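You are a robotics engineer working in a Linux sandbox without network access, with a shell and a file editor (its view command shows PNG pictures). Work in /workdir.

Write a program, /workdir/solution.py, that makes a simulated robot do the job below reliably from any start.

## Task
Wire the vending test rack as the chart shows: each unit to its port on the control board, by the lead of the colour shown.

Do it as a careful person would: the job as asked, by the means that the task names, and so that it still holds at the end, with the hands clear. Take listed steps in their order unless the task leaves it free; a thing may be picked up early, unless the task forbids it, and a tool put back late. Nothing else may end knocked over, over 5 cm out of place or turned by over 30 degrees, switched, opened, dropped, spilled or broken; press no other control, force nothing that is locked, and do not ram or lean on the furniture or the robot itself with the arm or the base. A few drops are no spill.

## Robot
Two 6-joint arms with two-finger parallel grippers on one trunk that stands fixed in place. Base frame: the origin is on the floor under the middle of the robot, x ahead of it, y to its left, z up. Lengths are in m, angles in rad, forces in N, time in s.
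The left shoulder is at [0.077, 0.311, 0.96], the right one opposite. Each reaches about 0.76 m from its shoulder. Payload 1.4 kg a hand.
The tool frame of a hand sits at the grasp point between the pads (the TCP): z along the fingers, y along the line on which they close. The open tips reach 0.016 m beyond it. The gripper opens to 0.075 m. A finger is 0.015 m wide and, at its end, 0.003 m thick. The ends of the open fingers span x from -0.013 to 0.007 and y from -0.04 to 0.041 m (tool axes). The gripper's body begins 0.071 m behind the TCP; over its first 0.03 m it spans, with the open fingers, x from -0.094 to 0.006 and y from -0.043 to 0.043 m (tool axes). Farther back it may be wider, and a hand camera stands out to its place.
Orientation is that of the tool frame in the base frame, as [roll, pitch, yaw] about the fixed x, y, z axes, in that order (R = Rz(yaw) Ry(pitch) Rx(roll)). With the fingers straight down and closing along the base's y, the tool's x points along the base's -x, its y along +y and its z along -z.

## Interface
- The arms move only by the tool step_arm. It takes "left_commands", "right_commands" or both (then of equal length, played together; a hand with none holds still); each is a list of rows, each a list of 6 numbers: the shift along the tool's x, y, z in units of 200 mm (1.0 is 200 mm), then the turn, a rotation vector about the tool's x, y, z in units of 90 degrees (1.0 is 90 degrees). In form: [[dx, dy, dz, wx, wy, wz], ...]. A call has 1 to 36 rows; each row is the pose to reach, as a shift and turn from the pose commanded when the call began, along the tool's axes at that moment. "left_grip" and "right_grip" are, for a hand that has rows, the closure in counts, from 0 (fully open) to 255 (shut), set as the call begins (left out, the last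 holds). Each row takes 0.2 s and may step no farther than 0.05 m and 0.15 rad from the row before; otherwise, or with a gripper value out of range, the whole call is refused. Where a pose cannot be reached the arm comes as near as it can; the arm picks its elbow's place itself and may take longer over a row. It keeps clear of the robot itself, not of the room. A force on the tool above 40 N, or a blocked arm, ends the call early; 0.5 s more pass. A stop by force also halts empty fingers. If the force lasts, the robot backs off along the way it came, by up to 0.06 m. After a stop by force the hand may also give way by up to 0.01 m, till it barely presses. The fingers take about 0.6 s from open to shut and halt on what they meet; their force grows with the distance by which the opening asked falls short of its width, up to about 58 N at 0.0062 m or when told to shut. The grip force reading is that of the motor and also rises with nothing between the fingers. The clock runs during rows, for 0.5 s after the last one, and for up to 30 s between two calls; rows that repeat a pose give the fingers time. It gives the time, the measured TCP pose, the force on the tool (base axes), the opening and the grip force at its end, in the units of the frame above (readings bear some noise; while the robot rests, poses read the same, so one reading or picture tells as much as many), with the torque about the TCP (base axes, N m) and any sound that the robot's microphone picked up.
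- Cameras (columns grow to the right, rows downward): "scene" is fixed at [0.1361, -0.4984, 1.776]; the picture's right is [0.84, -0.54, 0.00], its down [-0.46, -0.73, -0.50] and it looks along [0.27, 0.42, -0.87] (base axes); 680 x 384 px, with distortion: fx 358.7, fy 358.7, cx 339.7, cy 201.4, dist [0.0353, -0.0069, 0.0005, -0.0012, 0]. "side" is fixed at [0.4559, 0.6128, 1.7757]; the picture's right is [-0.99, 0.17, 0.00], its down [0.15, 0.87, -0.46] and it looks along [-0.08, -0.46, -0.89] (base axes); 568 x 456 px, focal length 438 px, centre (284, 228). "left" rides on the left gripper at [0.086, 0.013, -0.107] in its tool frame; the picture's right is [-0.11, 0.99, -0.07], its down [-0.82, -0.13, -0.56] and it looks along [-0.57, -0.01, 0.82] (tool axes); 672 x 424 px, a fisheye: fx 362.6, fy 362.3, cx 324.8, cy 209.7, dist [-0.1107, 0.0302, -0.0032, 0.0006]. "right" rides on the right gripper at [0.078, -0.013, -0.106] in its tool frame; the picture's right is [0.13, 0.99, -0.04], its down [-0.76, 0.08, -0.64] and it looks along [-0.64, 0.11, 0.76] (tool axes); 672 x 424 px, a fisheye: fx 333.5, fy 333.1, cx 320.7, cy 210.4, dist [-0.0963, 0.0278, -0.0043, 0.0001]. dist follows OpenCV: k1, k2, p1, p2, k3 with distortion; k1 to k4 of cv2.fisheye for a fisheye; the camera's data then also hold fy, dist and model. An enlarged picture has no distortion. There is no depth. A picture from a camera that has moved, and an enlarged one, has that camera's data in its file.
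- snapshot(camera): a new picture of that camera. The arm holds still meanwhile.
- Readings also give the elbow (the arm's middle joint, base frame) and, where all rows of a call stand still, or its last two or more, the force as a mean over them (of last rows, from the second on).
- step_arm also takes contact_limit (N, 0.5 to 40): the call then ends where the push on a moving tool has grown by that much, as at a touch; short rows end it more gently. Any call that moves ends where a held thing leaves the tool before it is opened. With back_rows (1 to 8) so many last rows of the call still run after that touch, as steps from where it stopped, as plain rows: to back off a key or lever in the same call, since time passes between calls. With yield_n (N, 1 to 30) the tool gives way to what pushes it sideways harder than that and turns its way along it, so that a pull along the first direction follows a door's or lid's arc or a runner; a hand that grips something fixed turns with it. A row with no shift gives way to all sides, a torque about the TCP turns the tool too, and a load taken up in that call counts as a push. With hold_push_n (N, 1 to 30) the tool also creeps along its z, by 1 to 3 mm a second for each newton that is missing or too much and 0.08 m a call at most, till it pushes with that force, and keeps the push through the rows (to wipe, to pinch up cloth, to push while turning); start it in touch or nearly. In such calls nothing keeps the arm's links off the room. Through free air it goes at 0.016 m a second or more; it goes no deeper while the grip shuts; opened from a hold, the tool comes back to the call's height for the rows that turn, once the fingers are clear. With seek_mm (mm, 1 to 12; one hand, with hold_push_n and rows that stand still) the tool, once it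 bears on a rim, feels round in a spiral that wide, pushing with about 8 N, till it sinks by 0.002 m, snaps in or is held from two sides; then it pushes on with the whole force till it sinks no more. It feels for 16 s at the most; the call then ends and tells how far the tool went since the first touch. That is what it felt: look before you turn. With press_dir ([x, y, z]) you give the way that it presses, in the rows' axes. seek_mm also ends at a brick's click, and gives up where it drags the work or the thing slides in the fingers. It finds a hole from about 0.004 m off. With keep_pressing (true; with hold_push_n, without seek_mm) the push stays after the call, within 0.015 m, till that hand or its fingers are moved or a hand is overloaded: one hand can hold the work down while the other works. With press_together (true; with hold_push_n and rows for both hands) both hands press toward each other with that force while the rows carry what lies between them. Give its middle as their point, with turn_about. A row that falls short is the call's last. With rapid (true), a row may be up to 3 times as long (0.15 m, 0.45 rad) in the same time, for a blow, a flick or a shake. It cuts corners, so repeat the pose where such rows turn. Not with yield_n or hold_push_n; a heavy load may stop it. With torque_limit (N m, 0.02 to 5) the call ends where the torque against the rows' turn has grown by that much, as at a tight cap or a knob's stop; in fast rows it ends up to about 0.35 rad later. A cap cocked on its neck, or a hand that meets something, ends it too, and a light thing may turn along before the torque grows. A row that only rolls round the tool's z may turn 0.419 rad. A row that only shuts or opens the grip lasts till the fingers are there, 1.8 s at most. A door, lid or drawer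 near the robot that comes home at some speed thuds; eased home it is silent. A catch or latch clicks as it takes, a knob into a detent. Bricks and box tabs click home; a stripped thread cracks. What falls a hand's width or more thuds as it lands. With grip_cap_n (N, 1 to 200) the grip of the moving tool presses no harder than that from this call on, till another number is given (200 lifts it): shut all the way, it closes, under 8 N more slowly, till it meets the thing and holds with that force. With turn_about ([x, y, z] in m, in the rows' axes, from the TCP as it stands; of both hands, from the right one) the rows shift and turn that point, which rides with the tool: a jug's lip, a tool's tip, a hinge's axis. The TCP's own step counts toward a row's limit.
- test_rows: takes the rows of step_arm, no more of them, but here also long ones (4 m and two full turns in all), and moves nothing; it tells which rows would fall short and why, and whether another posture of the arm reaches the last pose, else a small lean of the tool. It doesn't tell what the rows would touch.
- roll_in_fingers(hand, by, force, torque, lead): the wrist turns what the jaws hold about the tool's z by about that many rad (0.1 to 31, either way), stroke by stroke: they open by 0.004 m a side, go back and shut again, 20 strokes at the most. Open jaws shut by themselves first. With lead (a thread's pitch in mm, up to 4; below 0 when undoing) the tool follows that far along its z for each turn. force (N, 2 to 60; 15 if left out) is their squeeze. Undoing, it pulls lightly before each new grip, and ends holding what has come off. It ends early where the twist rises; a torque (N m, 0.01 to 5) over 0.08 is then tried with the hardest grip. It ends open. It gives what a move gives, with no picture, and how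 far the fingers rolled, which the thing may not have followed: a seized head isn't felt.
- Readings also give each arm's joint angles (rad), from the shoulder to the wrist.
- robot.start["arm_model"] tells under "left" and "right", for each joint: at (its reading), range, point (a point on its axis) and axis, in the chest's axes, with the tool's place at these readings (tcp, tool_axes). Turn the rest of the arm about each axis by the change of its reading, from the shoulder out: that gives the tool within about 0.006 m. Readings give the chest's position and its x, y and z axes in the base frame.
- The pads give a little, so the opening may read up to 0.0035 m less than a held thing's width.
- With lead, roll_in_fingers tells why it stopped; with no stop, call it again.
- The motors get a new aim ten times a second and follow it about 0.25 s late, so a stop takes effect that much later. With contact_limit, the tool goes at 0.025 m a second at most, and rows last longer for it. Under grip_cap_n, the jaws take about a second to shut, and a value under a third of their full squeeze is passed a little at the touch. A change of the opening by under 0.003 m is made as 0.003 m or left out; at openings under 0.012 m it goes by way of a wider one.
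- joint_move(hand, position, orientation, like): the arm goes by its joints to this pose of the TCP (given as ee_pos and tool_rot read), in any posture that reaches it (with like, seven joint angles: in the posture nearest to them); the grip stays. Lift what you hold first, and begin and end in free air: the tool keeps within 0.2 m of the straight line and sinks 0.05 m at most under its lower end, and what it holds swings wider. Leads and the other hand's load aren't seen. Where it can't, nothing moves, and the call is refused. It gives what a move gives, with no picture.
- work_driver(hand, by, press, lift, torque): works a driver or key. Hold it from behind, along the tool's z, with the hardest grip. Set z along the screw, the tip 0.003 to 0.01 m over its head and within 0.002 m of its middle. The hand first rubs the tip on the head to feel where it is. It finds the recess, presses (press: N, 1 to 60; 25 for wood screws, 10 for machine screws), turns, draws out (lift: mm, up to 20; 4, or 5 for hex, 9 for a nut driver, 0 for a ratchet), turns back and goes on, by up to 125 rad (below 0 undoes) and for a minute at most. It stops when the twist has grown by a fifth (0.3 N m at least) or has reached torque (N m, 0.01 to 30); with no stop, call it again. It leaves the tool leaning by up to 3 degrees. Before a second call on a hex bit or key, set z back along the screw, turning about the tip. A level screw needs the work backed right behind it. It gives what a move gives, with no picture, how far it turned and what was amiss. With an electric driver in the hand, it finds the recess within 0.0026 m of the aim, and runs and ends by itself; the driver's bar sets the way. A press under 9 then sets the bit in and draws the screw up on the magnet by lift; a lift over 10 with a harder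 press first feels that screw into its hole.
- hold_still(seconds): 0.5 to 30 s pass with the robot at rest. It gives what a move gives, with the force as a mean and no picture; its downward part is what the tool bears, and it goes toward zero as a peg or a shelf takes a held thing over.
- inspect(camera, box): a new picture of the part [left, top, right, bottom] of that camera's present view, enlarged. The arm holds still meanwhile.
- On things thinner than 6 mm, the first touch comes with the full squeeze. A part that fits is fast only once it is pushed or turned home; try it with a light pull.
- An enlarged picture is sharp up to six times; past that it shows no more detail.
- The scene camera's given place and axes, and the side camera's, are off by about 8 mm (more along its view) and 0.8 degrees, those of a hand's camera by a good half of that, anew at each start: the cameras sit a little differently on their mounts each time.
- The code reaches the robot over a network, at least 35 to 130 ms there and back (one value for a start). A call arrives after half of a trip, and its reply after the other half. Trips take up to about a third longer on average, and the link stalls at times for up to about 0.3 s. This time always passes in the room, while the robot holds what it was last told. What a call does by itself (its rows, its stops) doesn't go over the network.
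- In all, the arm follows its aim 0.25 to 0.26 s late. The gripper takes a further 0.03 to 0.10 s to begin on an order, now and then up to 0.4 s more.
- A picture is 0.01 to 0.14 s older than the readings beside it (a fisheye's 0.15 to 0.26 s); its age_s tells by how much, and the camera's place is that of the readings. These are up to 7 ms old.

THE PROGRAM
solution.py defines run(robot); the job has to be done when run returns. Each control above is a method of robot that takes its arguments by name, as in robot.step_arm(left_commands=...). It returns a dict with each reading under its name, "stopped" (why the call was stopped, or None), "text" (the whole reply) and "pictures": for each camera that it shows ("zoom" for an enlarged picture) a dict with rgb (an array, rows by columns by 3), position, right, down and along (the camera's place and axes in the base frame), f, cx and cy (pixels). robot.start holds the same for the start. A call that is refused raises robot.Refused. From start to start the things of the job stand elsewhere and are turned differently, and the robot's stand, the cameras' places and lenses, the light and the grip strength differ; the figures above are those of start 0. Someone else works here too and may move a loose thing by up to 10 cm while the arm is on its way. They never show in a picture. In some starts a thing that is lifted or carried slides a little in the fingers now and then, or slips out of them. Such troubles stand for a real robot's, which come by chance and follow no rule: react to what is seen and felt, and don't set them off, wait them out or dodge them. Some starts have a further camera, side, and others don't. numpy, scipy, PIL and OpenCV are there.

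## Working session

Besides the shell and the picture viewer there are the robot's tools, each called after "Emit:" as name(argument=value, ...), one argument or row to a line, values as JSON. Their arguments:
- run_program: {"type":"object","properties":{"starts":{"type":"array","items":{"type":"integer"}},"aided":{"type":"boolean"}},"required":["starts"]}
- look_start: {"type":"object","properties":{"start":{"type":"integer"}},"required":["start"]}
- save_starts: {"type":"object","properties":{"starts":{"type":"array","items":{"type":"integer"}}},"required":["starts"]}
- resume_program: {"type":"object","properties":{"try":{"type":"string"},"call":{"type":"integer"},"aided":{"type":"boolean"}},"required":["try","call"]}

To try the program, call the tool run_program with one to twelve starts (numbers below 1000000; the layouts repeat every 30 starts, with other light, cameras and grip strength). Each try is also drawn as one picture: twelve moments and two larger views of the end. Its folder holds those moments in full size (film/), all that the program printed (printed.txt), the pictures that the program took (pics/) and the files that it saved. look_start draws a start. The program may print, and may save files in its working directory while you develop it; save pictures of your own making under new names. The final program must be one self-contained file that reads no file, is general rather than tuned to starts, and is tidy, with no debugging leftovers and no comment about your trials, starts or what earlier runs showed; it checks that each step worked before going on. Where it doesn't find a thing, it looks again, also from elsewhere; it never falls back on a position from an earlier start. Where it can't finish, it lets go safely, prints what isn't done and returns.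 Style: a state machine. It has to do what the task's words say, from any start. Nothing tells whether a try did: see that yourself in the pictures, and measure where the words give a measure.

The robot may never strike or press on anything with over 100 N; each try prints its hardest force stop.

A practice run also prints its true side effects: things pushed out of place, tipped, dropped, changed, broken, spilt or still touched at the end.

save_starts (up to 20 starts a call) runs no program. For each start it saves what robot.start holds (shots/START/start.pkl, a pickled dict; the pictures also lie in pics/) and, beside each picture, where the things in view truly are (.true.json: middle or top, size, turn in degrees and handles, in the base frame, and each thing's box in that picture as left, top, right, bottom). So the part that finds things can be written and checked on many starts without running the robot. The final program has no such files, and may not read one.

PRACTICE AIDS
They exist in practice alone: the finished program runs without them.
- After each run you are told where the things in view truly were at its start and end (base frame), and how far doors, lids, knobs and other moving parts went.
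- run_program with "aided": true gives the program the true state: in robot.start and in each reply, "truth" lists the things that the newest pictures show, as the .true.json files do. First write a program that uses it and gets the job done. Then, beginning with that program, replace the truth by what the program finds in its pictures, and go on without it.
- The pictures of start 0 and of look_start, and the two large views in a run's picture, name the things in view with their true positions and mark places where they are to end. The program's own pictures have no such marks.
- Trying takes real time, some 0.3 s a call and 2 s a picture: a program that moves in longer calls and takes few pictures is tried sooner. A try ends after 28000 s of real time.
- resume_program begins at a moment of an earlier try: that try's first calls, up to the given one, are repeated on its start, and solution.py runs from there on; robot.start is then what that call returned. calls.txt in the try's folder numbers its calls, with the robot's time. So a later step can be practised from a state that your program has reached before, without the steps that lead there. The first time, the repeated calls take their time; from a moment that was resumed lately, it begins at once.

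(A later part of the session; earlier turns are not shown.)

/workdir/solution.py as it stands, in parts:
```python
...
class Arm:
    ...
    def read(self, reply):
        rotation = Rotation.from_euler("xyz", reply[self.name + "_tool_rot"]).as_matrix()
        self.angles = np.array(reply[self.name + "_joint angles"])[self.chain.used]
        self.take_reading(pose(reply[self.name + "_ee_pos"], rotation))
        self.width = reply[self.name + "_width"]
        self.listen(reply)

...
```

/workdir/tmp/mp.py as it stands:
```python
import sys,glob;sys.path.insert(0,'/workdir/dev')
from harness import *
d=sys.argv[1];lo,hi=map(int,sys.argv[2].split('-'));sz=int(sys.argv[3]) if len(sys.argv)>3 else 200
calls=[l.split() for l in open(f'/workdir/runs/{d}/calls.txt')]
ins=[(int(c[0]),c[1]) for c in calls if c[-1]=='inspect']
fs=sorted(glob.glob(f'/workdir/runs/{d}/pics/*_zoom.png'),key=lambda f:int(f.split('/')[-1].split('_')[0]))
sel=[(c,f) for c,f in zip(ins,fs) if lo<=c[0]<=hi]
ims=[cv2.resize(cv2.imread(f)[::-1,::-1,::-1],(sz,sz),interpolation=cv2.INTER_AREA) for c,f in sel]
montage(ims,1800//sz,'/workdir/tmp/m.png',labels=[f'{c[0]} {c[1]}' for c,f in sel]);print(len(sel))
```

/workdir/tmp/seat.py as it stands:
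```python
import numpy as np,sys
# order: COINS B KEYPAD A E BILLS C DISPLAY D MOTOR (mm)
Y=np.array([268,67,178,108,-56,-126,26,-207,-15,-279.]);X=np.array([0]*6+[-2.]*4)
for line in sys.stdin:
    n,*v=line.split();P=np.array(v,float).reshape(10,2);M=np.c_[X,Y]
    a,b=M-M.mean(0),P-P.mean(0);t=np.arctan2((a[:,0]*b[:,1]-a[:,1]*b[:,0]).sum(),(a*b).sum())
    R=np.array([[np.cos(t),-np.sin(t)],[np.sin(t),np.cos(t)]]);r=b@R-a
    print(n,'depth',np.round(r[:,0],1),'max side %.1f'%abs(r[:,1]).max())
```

Emit:
run_program(
  starts=[409,410,411,412,413,414,419,420,421,423,426,428],
)

```text
start 409: the program ran to its end; ended at 532 s after 508 calls; force stops 0; side effects: none; picture: runs/083_start409/film.png
truly, at the start (base frame, m): yellow lead middle [0.642, 0.433, 0.736]; yellow plug middle [0.748, 0.412, 0.74], turned -120.0 degrees; yellow plug middle [0.713, 0.351, 0.74], turned -120.0 degrees; blue lead middle [0.346, 0.09, 0.736]; blue plug middle [0.429, 0.121, 0.74], turned -93.0 degrees; blue plug middle [0.425, 0.051, 0.74], turned -93.0 degrees; green lead middle [0.329, -0.065, 0.736]; green plug middle [0.4, -0.012, 0.74], turned -76.0 degrees; green plug middle [0.417, -0.08, 0.74], turned -76.0 degrees; white lead middle [0.45, -0.413, 0.735]; white plug middle [0.533, -0.336, 0.74], turned -65.0 degrees; white plug middle [0.563, -0.399, 0.74], turned -65.0 degrees; red lead middle [0.588, -0.501, 0.735]; red plug middle [0.709, -0.499, 0.74], turned -106.0 degrees; red plug middle [0.69, -0.566, 0.74], turned -106.0 degrees; vending test rack middle [0.53, 0.017, 0.795], turned -94.0 degrees
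truly, at the end (base frame, m): yellow lead middle [0.395, 0.195, 0.755]; yellow plug middle [0.489, 0.287, 0.778], turned -93.0 degrees; yellow plug middle [0.473, 0.088, 0.778], turned -96.0 degrees; blue lead middle [0.399, 0.169, 0.768]; blue plug middle [0.482, 0.198, 0.778], turned -94.0 degrees; blue plug middle [0.477, 0.128, 0.778], turned -94.0 degrees; green lead middle [0.38, -0.064, 0.768]; green plug middle [0.464, -0.035, 0.778], turned -95.0 degrees; green plug middle [0.458, -0.105, 0.778], turned -94.0 degrees; white lead middle [0.371, -0.063, 0.753]; white plug middle [0.468, 0.046, 0.778], turned -93.0 degrees; white plug middle [0.45, -0.185, 0.778], turned -95.0 degrees; red lead middle [0.363, -0.119, 0.756]; red plug middle [0.465, 0.005, 0.778], turned -93.0 degrees; red plug middle [0.445, -0.258, 0.778], turned -94.0 degrees

start 410: the program ran to its end; ended at 598 s after 543 calls; force stops 0; side effects: none; picture: runs/083_start410/film.png
truly, at the start (base frame, m): yellow lead middle [0.567, 0.451, 0.733]; yellow plug middle [0.631, 0.518, 0.738], turned -45.0 degrees; yellow plug middle [0.68, 0.468, 0.738], turned -45.0 degrees; blue lead middle [0.311, 0.152, 0.734]; blue plug middle [0.39, 0.192, 0.738], turned -87.0 degrees; blue plug middle [0.394, 0.122, 0.738], turned -87.0 degrees; green lead middle [0.328, -0.042, 0.734]; green plug middle [0.413, -0.019, 0.738], turned -99.0 degrees; green plug middle [0.403, -0.088, 0.738], turned -99.0 degrees; white lead middle [0.588, -0.239, 0.733]; white plug middle [0.696, -0.188, 0.738], turned -96.0 degrees; white plug middle [0.689, -0.257, 0.738], turned -96.0 degrees; red lead middle [0.577, -0.395, 0.733]; red plug middle [0.693, -0.361, 0.738], turned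 -91.0 degrees; red plug middle [0.692, -0.432, 0.738], turned -91.0 degrees; vending test rack middle [0.512, 0.1, 0.793], turned -87.0 degrees
truly, at the end (base frame, m): yellow lead middle [0.357, 0.269, 0.752]; yellow plug middle [0.436, 0.363, 0.775], turned -86.0 degrees; yellow plug middle [0.447, 0.163, 0.775], turned -88.0 degrees; blue lead middle [0.362, 0.234, 0.765]; blue plug middle [0.44, 0.273, 0.775], turned -87.0 degrees; blue plug middle [0.445, 0.203, 0.775], turned -87.0 degrees; green lead middle [0.374, 0.001, 0.765]; green plug middle [0.453, 0.04, 0.775], turned -87.0 degrees; green plug middle [0.457, -0.03, 0.775], turned -87.0 degrees; white lead middle [0.366, -0.007, 0.752]; white plug middle [0.446, 0.121, 0.775], turned -86.0 degrees; white plug middle [0.459, -0.111, 0.775], turned -88.0 degrees; red lead middle [0.364, -0.056, 0.754]; red plug middle [0.449, 0.08, 0.775], turned -86.0 degrees; red plug middle [0.463, -0.183, 0.776], turned -87.0 degrees

start 411: the program ran to its end; ended at 642 s after 559 calls; force stops 0; side effects: none; picture: runs/083_start411/film.png
truly, at the start (base frame, m): yellow lead middle [0.527, 0.39, 0.743]; yellow plug middle [0.628, 0.429, 0.747], turned -88.0 degrees; yellow plug middle [0.631, 0.359, 0.747], turned -88.0 degrees; blue lead middle [0.323, 0.072, 0.743]; blue plug middle [0.407, 0.101, 0.747], turned -95.0 degrees; blue plug middle [0.401, 0.031, 0.747], turned -94.0 degrees; green lead middle [0.329, -0.053, 0.743]; green plug middle [0.413, -0.024, 0.747], turned -94.0 degrees; green plug middle [0.408, -0.094, 0.747], turned -94.0 degrees; white lead middle [0.573, -0.296, 0.743]; white plug middle [0.687, -0.258, 0.747], turned -103.0 degrees; white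 plug middle [0.67, -0.326, 0.747], turned -103.0 degrees; red lead middle [0.595, -0.51, 0.735]; red plug middle [0.656, -0.407, 0.747], turned -47.0 degrees; red plug middle [0.704, -0.458, 0.747], turned -47.0 degrees; vending test rack middle [0.517, 0.042, 0.803], turned -84.0 degrees
truly, at the end (base frame, m): yellow lead middle [0.353, 0.194, 0.765]; yellow plug middle [0.43, 0.302, 0.785], turned -83.0 degrees; yellow plug middle [0.449, 0.103, 0.785], turned -86.0 degrees; blue lead middle [0.361, 0.171, 0.775]; blue plug middle [0.438, 0.213, 0.785], turned -85.0 degrees; blue plug middle [0.444, 0.143, 0.785], turned -85.0 degrees; green lead middle [0.384, -0.063, 0.775]; green plug middle [0.461, -0.02, 0.785], turned -85.0 degrees; green plug middle [0.467, -0.09, 0.785], turned -84.0 degrees; white lead middle [0.376, -0.071, 0.762]; white plug middle [0.451, 0.061, 0.785], turned -83.0 degrees; white plug middle [0.473, -0.17, 0.785], turned -85.0 degrees; red lead middle [0.376, -0.119, 0.763]; red plug middle [0.455, 0.02, 0.785], turned -84.0 degrees; red plug middle [0.48, -0.242, 0.785], turned -84.0 degrees

start 412: the program ran to its end; ended at 728 s after 606 calls; force stops 0; side effects: none; picture: runs/083_start412/film.png
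truly, at the start (base frame, m): yellow lead middle [0.629, 0.292, 0.752]; yellow plug middle [0.687, 0.291, 0.756], turned -68.0 degrees; yellow plug middle [0.714, 0.226, 0.756], turned -68.0 degrees; blue lead middle [0.363, 0.119, 0.752]; blue plug middle [0.449, 0.138, 0.756], turned -101.0 degrees; blue plug middle [0.436, 0.069, 0.756], turned -101.0 degrees; green lead middle [0.342, -0.086, 0.752]; green plug middle [0.426, -0.059, 0.756], turned -96.0 degrees; green plug middle [0.419, -0.129, 0.756], turned -96.0 degrees; white lead middle [0.528, -0.376, 0.752]; white plug middle [0.629, -0.317, 0.756], turned -93.0 degrees; white plug middle [0.625, -0.387, 0.756], turned -93.0 degrees; red lead middle [0.592, -0.462, 0.751]; red plug middle [0.712, -0.476, 0.756], turned -114.0 degrees; red plug middle [0.684, -0.54, 0.756], turned -114.0 degrees
truly, at the end (base frame, m): yellow lead middle [0.429, 0.174, 0.775]; yellow plug middle [0.516, 0.252, 0.794], turned -94.0 degrees; yellow plug middle [0.5, 0.052, 0.794], turned -95.0 degrees; blue lead middle [0.427, 0.135, 0.777]; blue plug middle [0.509, 0.162, 0.793], turned -95.0 degrees; blue plug middle [0.503, 0.093, 0.793], turned -95.0 degrees; green lead middle [0.406, -0.1, 0.783]; green plug middle [0.49, -0.071, 0.794], turned -95.0 degrees; green plug middle [0.484, -0.141, 0.794], turned -94.0 degrees; white lead middle [0.402, -0.11, 0.772]; white plug middle [0.495, 0.011, 0.793], turned -94.0 degrees; white plug middle [0.476, -0.221, 0.794], turned -96.0 degrees; red lead middle [0.389, -0.153, 0.772]; red plug middle [0.491, -0.03, 0.794], turned -94.0 degrees; red plug middle [0.47, -0.293, 0.794], turned -95.0 degrees

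start 413: the program ran to its end; ended at 632 s after 580 calls; force stops 0; side effects: none; picture: runs/083_start413/film.png
truly, at the start (base frame, m): yellow lead middle [0.503, 0.367, 0.734]; yellow plug middle [0.575, 0.418, 0.738], turned -53.0 degrees; yellow plug middle [0.618, 0.362, 0.738], turned -53.0 degrees; blue lead middle [0.313, 0.116, 0.734]; blue plug middle [0.391, 0.157, 0.738], turned -86.0 degrees; blue plug middle [0.397, 0.088, 0.738], turned -85.0 degrees; green lead middle [0.329, -0.099, 0.734]; green plug middle [0.406, -0.056, 0.738], turned -84.0 degrees; green plug middle [0.413, -0.125, 0.738], turned -84.0 degrees; white lead middle [0.609, -0.285, 0.733]; white plug middle [0.71, -0.22, 0.738], turned -102.0 degrees; white plug middle [0.695, -0.288, 0.738], turned -102.0 degrees; red lead middle [0.627, -0.459, 0.733]; red plug middle [0.732, -0.398, 0.738], turned -77.0 degrees; red plug middle [0.748, -0.466, 0.738], turned -77.0 degrees; vending test rack middle [0.513, 0.025, 0.793], turned -89.0 degrees
truly, at the end (base frame, m): yellow lead middle [0.362, 0.202, 0.759]; yellow plug middle [0.447, 0.291, 0.776], turned -88.0 degrees; yellow plug middle [0.45, 0.091, 0.776], turned -91.0 degrees; blue lead middle [0.37, 0.166, 0.759]; blue plug middle [0.448, 0.201, 0.775], turned -90.0 degrees; blue plug middle [0.45, 0.131, 0.775], turned -89.0 degrees; green lead middle [0.372, -0.068, 0.765]; green plug middle [0.452, -0.033, 0.776], turned -90.0 degrees; green plug middle [0.454, -0.103, 0.776], turned -90.0 degrees; white lead middle [0.368, -0.081, 0.752]; white plug middle [0.449, 0.049, 0.775], turned -88.0 degrees; white plug middle [0.454, -0.184, 0.776], turned -90.0 degrees; red lead middle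 [0.361, -0.125, 0.752]; red plug middle [0.45, 0.008, 0.776], turned -88.0 degrees; red plug middle [0.455, -0.256, 0.776], turned -89.0 degrees

start 414: the program ran to its end; ended at 737 s after 691 calls; force stops 0; side effects: none; picture: runs/083_start414/film.png
truly, at the start (base frame, m): yellow lead middle [0.535, 0.379, 0.75]; yellow plug middle [0.605, 0.462, 0.754], turned -59.0 degrees; yellow plug middle [0.641, 0.402, 0.754], turned -59.0 degrees; blue lead middle [0.333, 0.138, 0.75]; blue plug middle [0.405, 0.19, 0.754], turned -78.0 degrees; blue plug middle [0.419, 0.121, 0.754], turned -78.0 degrees; green lead middle [0.34, -0.069, 0.75]; green plug middle [0.426, -0.046, 0.754], turned -99.0 degrees; green plug middle [0.416, -0.115, 0.754], turned -99.0 degrees; white lead middle [0.607, -0.353, 0.752]; white plug middle [0.706, -0.292, 0.754], turned -77.0 degrees; white plug middle [0.716, -0.358, 0.754], turned -73.0 degrees; red lead middle [0.628, -0.439, 0.751]; red plug middle [0.748, -0.437, 0.754], turned -105.0 degrees; red plug middle [0.73, -0.504, 0.754], turned -105.0 degrees
truly, at the end (base frame, m): yellow lead middle [0.387, 0.195, 0.767]; yellow plug middle [0.46, 0.306, 0.792], turned -83.0 degrees; yellow plug middle [0.48, 0.107, 0.792], turned -87.0 degrees; blue lead middle [0.393, 0.174, 0.781]; blue plug middle [0.469, 0.217, 0.792], turned -85.0 degrees; blue plug middle [0.476, 0.147, 0.792], turned -84.0 degrees; green lead middle [0.415, -0.059, 0.782]; green plug middle [0.492, -0.016, 0.792], turned -85.0 degrees; green plug middle [0.499, -0.086, 0.792], turned -84.0 degrees; white lead middle [0.404, -0.06, 0.769]; white plug middle [0.482, 0.065, 0.792], turned -83.0 degrees; white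 plug middle [0.504, -0.166, 0.792], turned -86.0 degrees; red lead middle [0.407, -0.116, 0.77]; red plug middle [0.486, 0.024, 0.792], turned -83.0 degrees; red plug middle [0.512, -0.239, 0.792], turned -84.0 degrees

start 419: the program ran to its end; ended at 741 s after 644 calls; force stops 0; side effects: none; picture: runs/083_start419/film.png
truly, at the start (base frame, m): yellow lead middle [0.655, 0.146, 0.734]; yellow plug middle [0.72, 0.233, 0.739], turned -55.0 degrees; yellow plug middle [0.759, 0.175, 0.739], turned -55.0 degrees; blue lead middle [0.406, 0.049, 0.734]; blue plug middle [0.486, 0.087, 0.739], turned -88.0 degrees; blue plug middle [0.488, 0.017, 0.739], turned -88.0 degrees; green lead middle [0.387, -0.231, 0.734]; green plug middle [0.463, -0.185, 0.739], turned -82.0 degrees; green plug middle [0.473, -0.255, 0.739], turned -82.0 degrees; white lead middle [0.639, -0.412, 0.734]; white plug middle [0.74, -0.345, 0.739], turned -98.0 degrees; white plug middle [0.73, -0.415, 0.739], turned -99.0 degrees; red lead middle [0.661, -0.611, 0.734]; red plug middle [0.744, -0.524, 0.739], turned -60.0 degrees; red plug middle [0.778, -0.585, 0.739], turned -60.0 degrees
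truly, at the end (base frame, m): yellow lead middle [0.434, 0.085, 0.752]; yellow plug middle [0.518, 0.186, 0.776], turned -88.0 degrees; yellow plug middle [0.522, -0.014, 0.776], turned -90.0 degrees; blue lead middle [0.44, 0.06, 0.766]; blue plug middle [0.52, 0.097, 0.776], turned -89.0 degrees; blue plug middle [0.521, 0.027, 0.776], turned -89.0 degrees; green lead middle [0.443, -0.173, 0.766]; green plug middle [0.523, -0.137, 0.776], turned -89.0 degrees; green plug middle [0.524, -0.207, 0.776], turned -89.0 degrees; white lead middle [0.439, -0.186, 0.754]; white plug middle [0.52, -0.056, 0.776], turned -89.0 degrees; white plug middle [0.523, -0.288, 0.776], turned -90.0 degrees; red lead middle [0.43, -0.229, 0.754]; red plug middle [0.52, -0.097, 0.776], turned -88.0 degrees; red plug middle [0.524, -0.361, 0.777], turned -89.0 degrees

start 420: the program ran to its end; ended at 611 s after 563 calls; force stops 0; side effects: none; picture: runs/083_start420/film.png
truly, at the start (base frame, m): yellow lead middle [0.387, 0.415, 0.736]; yellow plug middle [0.453, 0.5, 0.74], turned -57.0 degrees; yellow plug middle [0.491, 0.442, 0.74], turned -57.0 degrees; blue lead middle [0.314, 0.175, 0.736]; blue plug middle [0.396, 0.21, 0.74], turned -90.0 degrees; blue plug middle [0.395, 0.14, 0.74], turned -90.0 degrees; green lead middle [0.325, -0.036, 0.736]; green plug middle [0.404, 0.004, 0.74], turned -86.0 degrees; green plug middle [0.409, -0.066, 0.74], turned -86.0 degrees; white lead middle [0.61, -0.132, 0.736]; white plug middle [0.723, -0.141, 0.74], turned -113.0 degrees; white plug middle [0.696, -0.205, 0.74], turned -113.0 degrees; red lead middle [0.594, -0.445, 0.733]; red plug middle [0.688, -0.37, 0.74], turned -68.0 degrees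; red plug middle [0.715, -0.435, 0.74], turned -68.0 degrees
truly, at the end (base frame, m): yellow lead middle [0.343, 0.235, 0.755]; yellow plug middle [0.425, 0.339, 0.778], turned -85.0 degrees; yellow plug middle [0.435, 0.139, 0.778], turned -89.0 degrees; blue lead middle [0.351, 0.211, 0.767]; blue plug middle [0.43, 0.25, 0.778], turned -88.0 degrees; blue plug middle [0.433, 0.18, 0.778], turned -87.0 degrees; green lead middle [0.363, -0.023, 0.767]; green plug middle [0.442, 0.016, 0.778], turned -87.0 degrees; green plug middle [0.445, -0.054, 0.778], turned -87.0 degrees; white lead middle [0.354, -0.015, 0.756]; white plug middle [0.436, 0.097, 0.778], turned -86.0 degrees; white plug middle [0.447, -0.135, 0.778], turned -87.0 degrees; red lead middle [0.353, -0.079, 0.754]; red plug middle [0.438, 0.057, 0.778], turned -86.0 degrees; red plug middle [0.451, -0.207, 0.778], turned -87.0 degrees

start 421: the program ran to its end; ended at 815 s after 725 calls; force stops 0; side effects: none; picture: runs/083_start421/film.png
truly, at the start (base frame, m): yellow lead middle [0.605, 0.386, 0.742]; yellow plug middle [0.684, 0.422, 0.746], turned -64.0 degrees; yellow plug middle [0.714, 0.359, 0.746], turned -64.0 degrees; blue lead middle [0.413, 0.141, 0.742]; blue plug middle [0.488, 0.188, 0.746], turned -82.0 degrees; blue plug middle [0.498, 0.118, 0.746], turned -82.0 degrees; green lead middle [0.427, -0.077, 0.742]; green plug middle [0.505, -0.036, 0.746], turned -85.0 degrees; green plug middle [0.511, -0.105, 0.746], turned -85.0 degrees; white lead middle [0.681, -0.253, 0.742]; white plug middle [0.785, -0.208, 0.746], turned -85.0 degrees; white plug middle [0.791, -0.278, 0.746], turned -85.0 degrees; red lead middle [0.76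, -0.512, 0.732]; red plug middle [0.835, -0.422, 0.746], turned -55.0 degrees; red plug middle [0.876, -0.479, 0.746], turned -55.0 degrees
truly, at the end (base frame, m): yellow lead middle [0.465, 0.224, 0.768]; yellow plug middle [0.544, 0.312, 0.784], turned -87.0 degrees; yellow plug middle [0.55, 0.112, 0.784], turned -89.0 degrees; blue lead middle [0.468, 0.187, 0.769]; blue plug middle [0.547, 0.223, 0.784], turned -89.0 degrees; blue plug middle [0.548, 0.153, 0.784], turned -89.0 degrees; green lead middle [0.474, -0.048, 0.774]; green plug middle [0.554, -0.011, 0.784], turned -89.0 degrees; green plug middle [0.556, -0.081, 0.784], turned -89.0 degrees; white lead middle [0.465, -0.043, 0.761]; white plug middle [0.55, 0.071, 0.784], turned -87.0 degrees; white plug middle [0.556, -0.162, 0.784], turned -88.0 degrees; red lead middle [0.463, -0.104, 0.761]; red plug middle [0.551, 0.03, 0.784], turned -87.0 degrees; red plug middle [0.559, -0.234, 0.785], turned -88.0 degrees

start 423: the program ran to its end; ended at 702 s after 645 calls; force stops 0; side effects: none; picture: runs/083_start423/film.png
truly, at the start (base frame, m): yellow lead middle [0.667, 0.416, 0.747]; yellow plug middle [0.774, 0.426, 0.751], turned -104.0 degrees; yellow plug middle [0.758, 0.358, 0.751], turned -104.0 degrees; blue lead middle [0.354, 0.133, 0.747]; blue plug middle [0.436, 0.166, 0.751], turned -92.0 degrees; blue plug middle [0.434, 0.096, 0.751], turned -91.0 degrees; green lead middle [0.341, 0.009, 0.747]; green plug middle [0.427, 0.03, 0.751], turned -100.0 degrees; green plug middle [0.415, -0.039, 0.751], turned -100.0 degrees; white lead middle [0.505, -0.281, 0.747]; white plug middle [0.616, -0.257, 0.751], turned -96.0 degrees; white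 plug middle [0.609, -0.327, 0.751], turned -96.0 degrees; red lead middle [0.574, -0.451, 0.747]; red plug middle [0.69, -0.418, 0.751], turned -91.0 degrees; red plug middle [0.689, -0.488, 0.751], turned -91.0 degrees
truly, at the end (base frame, m): yellow lead middle [0.402, 0.246, 0.766]; yellow plug middle [0.493, 0.341, 0.789], turned -92.0 degrees; yellow plug middle [0.483, 0.141, 0.789], turned -94.0 degrees; blue lead middle [0.407, 0.22, 0.779]; blue plug middle [0.489, 0.251, 0.789], turned -93.0 degrees; blue plug middle [0.485, 0.181, 0.789], turned -92.0 degrees; green lead middle [0.395, -0.013, 0.779]; green plug middle [0.478, 0.018, 0.789], turned -93.0 degrees; green plug middle [0.474, -0.052, 0.789], turned -93.0 degrees; white lead middle [0.389, -0.008, 0.762]; white plug middle [0.48, 0.099, 0.789], turned -92.0 degrees; white plug middle [0.469, -0.133, 0.789], turned -94.0 degrees; red lead middle [0.379, -0.068, 0.767]; red plug middle [0.478, 0.058, 0.789], turned -92.0 degrees; red plug middle [0.465, -0.205, 0.789], turned -93.0 degrees

start 426: the program ran to its end; ended at 1382 s after 1163 calls; force stops 0; side effects: none; picture: runs/083_start426/film.png
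truly, at the start (base frame, m): yellow lead middle [0.66, 0.441, 0.738]; yellow plug middle [0.768, 0.442, 0.742], turned -109.0 degrees; yellow plug middle [0.745, 0.375, 0.742], turned -109.0 degrees; blue lead middle [0.393, 0.116, 0.738]; blue plug middle [0.471, 0.156, 0.742], turned -86.0 degrees; blue plug middle [0.476, 0.087, 0.742], turned -86.0 degrees; green lead middle [0.388, -0.105, 0.738]; green plug middle [0.472, -0.077, 0.742], turned -94.0 degrees; green plug middle [0.467, -0.147, 0.742], turned -94.0 degrees; white lead middle [0.563, -0.254, 0.738]; white plug middle [0.677, -0.256, 0.743], turned -109.0 degrees; white plug middle [0.653, -0.323, 0.742], turned -109.0 degrees; red lead middle [0.577, -0.366, 0.738]; red plug middle [0.693, -0.399, 0.742], turned -123.0 degrees; red plug middle [0.656, -0.458, 0.742], turned -123.0 degrees
truly, at the end (base frame, m): yellow lead middle [0.463, 0.213, 0.757]; yellow plug middle [0.561, 0.302, 0.78], turned -94.0 degrees; yellow plug middle [0.538, 0.104, 0.78], turned -99.0 degrees; blue lead middle [0.467, 0.187, 0.77]; blue plug middle [0.551, 0.213, 0.78], turned -96.0 degrees; blue plug middle [0.543, 0.143, 0.78], turned -96.0 degrees; green lead middle [0.439, -0.044, 0.77]; green plug middle [0.524, -0.019, 0.78], turned -97.0 degrees; green plug middle [0.515, -0.089, 0.78], turned -97.0 degrees; white lead middle [0.563, -0.292, 0.741]; white plug middle [0.654, -0.288, 0.747], turned -63.0 degrees; white plug middle [0.613, -0.336, 0.742], turned -165.0 degrees; red lead middle [0.42, -0.099, 0.757]; red plug middle [0.527, 0.021, 0.78], turned -96.0 degrees; red plug middle [0.495, -0.241, 0.781], turned -96.0 degrees
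Not done: the white lead is not home in C.
Not done: the white lead is not home in DISPLAY.

start 428: the program ran to its end; ended at 943 s after 743 calls; force stops 0; side effects: none; picture: runs/083_start428/film.png
truly, at the start (base frame, m): yellow lead middle [0.696, 0.332, 0.736]; yellow plug middle [0.804, 0.328, 0.74], turned -111.0 degrees; yellow plug middle [0.779, 0.263, 0.74], turned -111.0 degrees; blue lead middle [0.425, 0.112, 0.736]; blue plug middle [0.507, 0.145, 0.74], turned -91.0 degrees; blue plug middle [0.506, 0.075, 0.74], turned -91.0 degrees; green lead middle [0.427, -0.12, 0.736]; green plug middle [0.509, -0.086, 0.74], turned -91.0 degrees; green plug middle [0.508, -0.156, 0.74], turned -91.0 degrees; white lead middle [0.683, -0.268, 0.736]; white plug middle [0.789, -0.227, 0.74], turned -87.0 degrees; white plug middle [0.793, -0.297, 0.74], turned -87.0 degrees; red lead middle [0.645, -0.52, 0.733]; red plug middle [0.748, -0.458, 0.74], turned -75.0 degrees; red plug middle [0.766, -0.525, 0.74], turned -75.0 degrees
truly, at the end (base frame, m): yellow lead middle [0.46, 0.187, 0.753]; yellow plug middle [0.548, 0.286, 0.778], turned -92.0 degrees; yellow plug middle [0.544, 0.086, 0.778], turned -92.0 degrees; blue lead middle [0.465, 0.162, 0.767]; blue plug middle [0.546, 0.196, 0.778], turned -91.0 degrees; blue plug middle [0.544, 0.126, 0.778], turned -91.0 degrees; green lead middle [0.46, -0.071, 0.767]; green plug middle [0.541, -0.038, 0.778], turned -91.0 degrees; green plug middle [0.54, -0.108, 0.778], turned -91.0 degrees; white lead middle [0.454, -0.059, 0.757]; white plug middle [0.54, 0.044, 0.778], turned -90.0 degrees; white plug middle [0.537, -0.189, 0.778], turned -91.0 degrees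; red lead middle [0.446, -0.126, 0.755]; red plug middle [0.54, 0.003, 0.778], turned -90.0 degrees; red plug middle [0.535, -0.261, 0.778], turned -91.0 degrees
```

```bash
cd /workdir; for d in runs/083_*; do echo "$d printed: [$(cat $d/printed.txt)]"; done; python tmp/seat.py <<'E'
409 489 287 473 88 482 198 477 128 464 -35 458 -105 468 46 450 -185 465 5 445 -258
410 436 363 447 163 440 273 445 203 453 40 457 -30 446 121 459 -111 449 80 463 -183
411 430 302 449 103 438 213 444 143 461 -20 467 -90 451 61 473 -170 455 20 480 -242
412 516 252 500 52 509 162 503 93 490 -71 484 -141 495 11 476 -221 491 -30 470 -293
413 447 291 450 91 448 201 450 131 452 -33 454 -103 449 49 454 -184 450 8 455 -256
414 460 306 480 107 469 217 476 147 492 -16 499 -86 482 65 504 -166 486 24 512 -239
419 518 186 522 -14 520 97 521 27 523 -137 524 -207 520 -56 523 -288 520 -97 524 -361
420 425 339 435 139 430 250 433 180 442 16 445 -54 436 97 447 -135 438 57 451 -207
421 544 312 550 112 547 223 548 153 554 -11 556 -81 550 71 556 -162 551 30 559 -234
423 493 341 483 141 489 251 485 181 478 18 474 -52 480 99 469 -133 478 58 465 -205
428 548 286 544 86 546 196 544 126 541 -38 540 -108 540 44 537 -189 540 3 535 -261
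E
for d in runs/083_*; do [ $d = runs/083_start426 ] || rm -rf $d/pics; done; python tmp/mp.py 083_start426 330-720 200
```

```text
runs/083_start409 printed: []
runs/083_start410 printed: []
runs/083_start411 printed: []
runs/083_start412 printed: []
runs/083_start413 printed: []
runs/083_start414 printed: []
runs/083_start419 printed: []
runs/083_start420 printed: []
runs/083_start421 printed: []
runs/083_start423 printed: []
runs/083_start426 printed: [Not done: the white lead is not home in C.
Not done: the white lead is not home in DISPLAY.]
runs/083_start428 printed: []
409 depth [ 0.1 -0.4  0.   0.5  0.1 -0.4 -0.2 -0.2  0.   0.5] max side 0.8
410 depth [ 0.2  0.5 -0.6  0.6 -0.1  0.2 -0.7 -0.1  0.1  0. ] max side 0.5
411 depth [ 0.4  0.2 -0.2 -0.9  0.4 -0.3  0.2 -0.   0.2  0. ] max side 0.6
412 depth [-0.1  0.1  0.2 -0.2  0.  -0.3  0.4  0.2 -0.3  0. ] max side 0.4
413 depth [ 0.4 -0.3 -0.3  0.4 -0.7 -0.  -0.1  0.5  0.1  0.1] max side 0.9
414 depth [-0.3  0.2 -0.   0.1  0.1  0.2  0.1 -0.6  0.   0.2] max side 0.7
419 depth [-0.6  0.7  0.2  0.2 -0.   0.   0.1 -0.1 -0.5 -0.1] max side 0.6
420 depth [-0.2 -0.4  0.2 -0.3  0.3 -0.2  0.5 -0.3  0.4  0. ] max side 0.7
421 depth [ 0.  -0.1  0.3 -0.9  0.1 -0.1  0.6 -0.5  0.4  0.3] max side 0.8
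423 depth [ 0.  -0.6  0.3 -0.4  0.2 -0.5  0.4  0.4  0.4 -0.2] max side 0.6
428 depth [ 0.5  0.3  0.2 -0.4 -0.3  0.1 -0.9  0.6 -0.1 -0. ] max side 0.9
102
```

View /workdir/tmp/m.png

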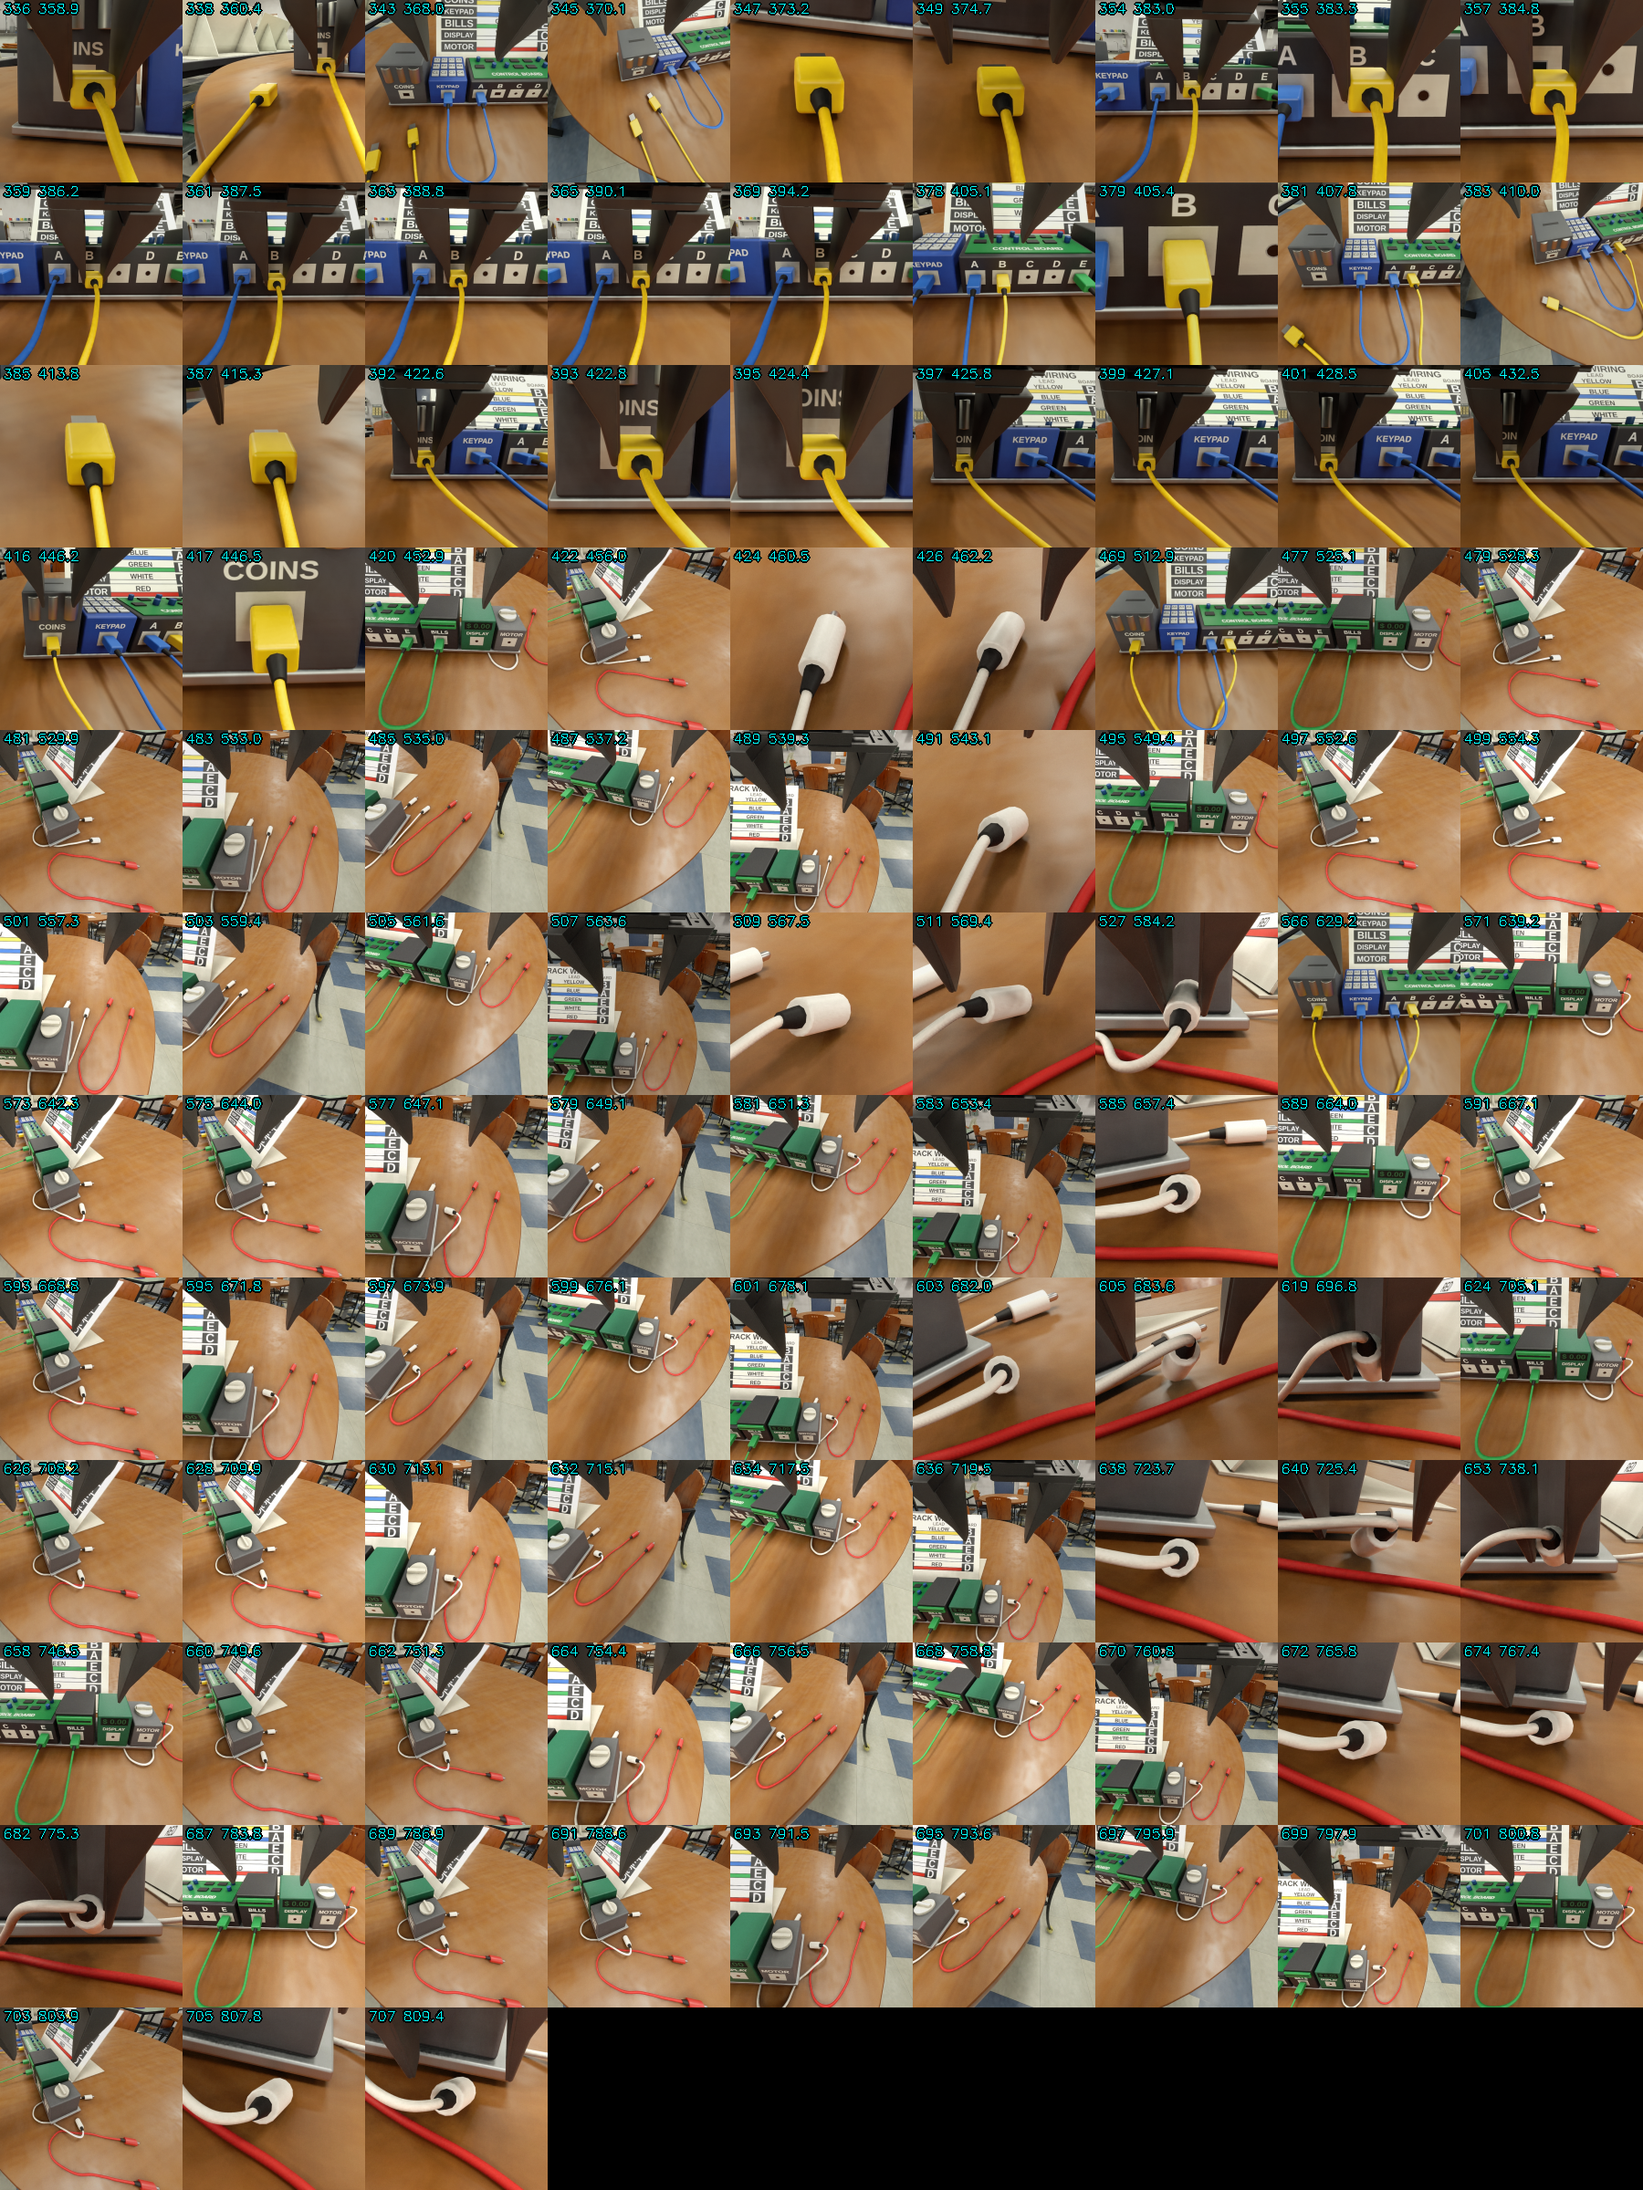

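View /workdir/runs/083_start426/film.png

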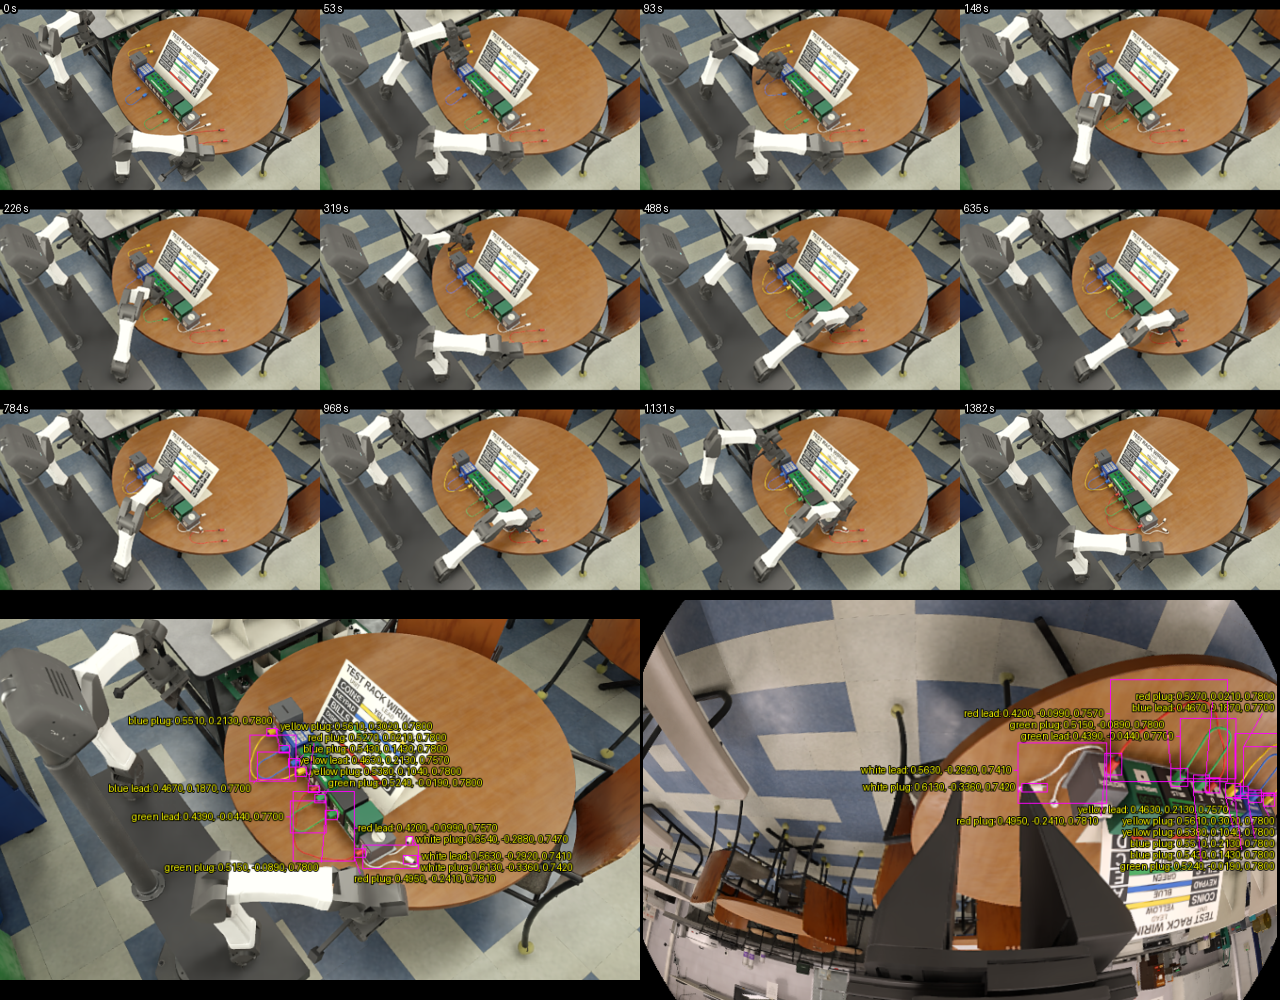

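```bash
cd /workdir && cmp solution.py dev/core_082.py && echo same && wc -l solution.py && python -c "import ast;ast.parse(open('solution.py').read());print('parses')" && grep -nE "open\(|pickle|imwrite|\.save\(|truth|np\.load|imread|start [0-9]|TODO|debug|trial" solution.py; grep -n "^import\|^from" solution.py; grep -n "print(" solution.py
```

```text
same
1931 solution.py
parses
8:import contextlib
9:import itertools
11:import cv2
12:import numpy as np
13:from scipy import ndimage
14:from scipy.optimize import least_squares, linear_sum_assignment
15:from scipy.spatial.transform import Rotation
1907:            print("Nothing is wired: the rack or its chart could not be made out.")
1911:                    print(f"Not done: the {lead.colour} lead is not home in {socket}.")
1929:            print(f"The robot refused a call: {refusal}")
```

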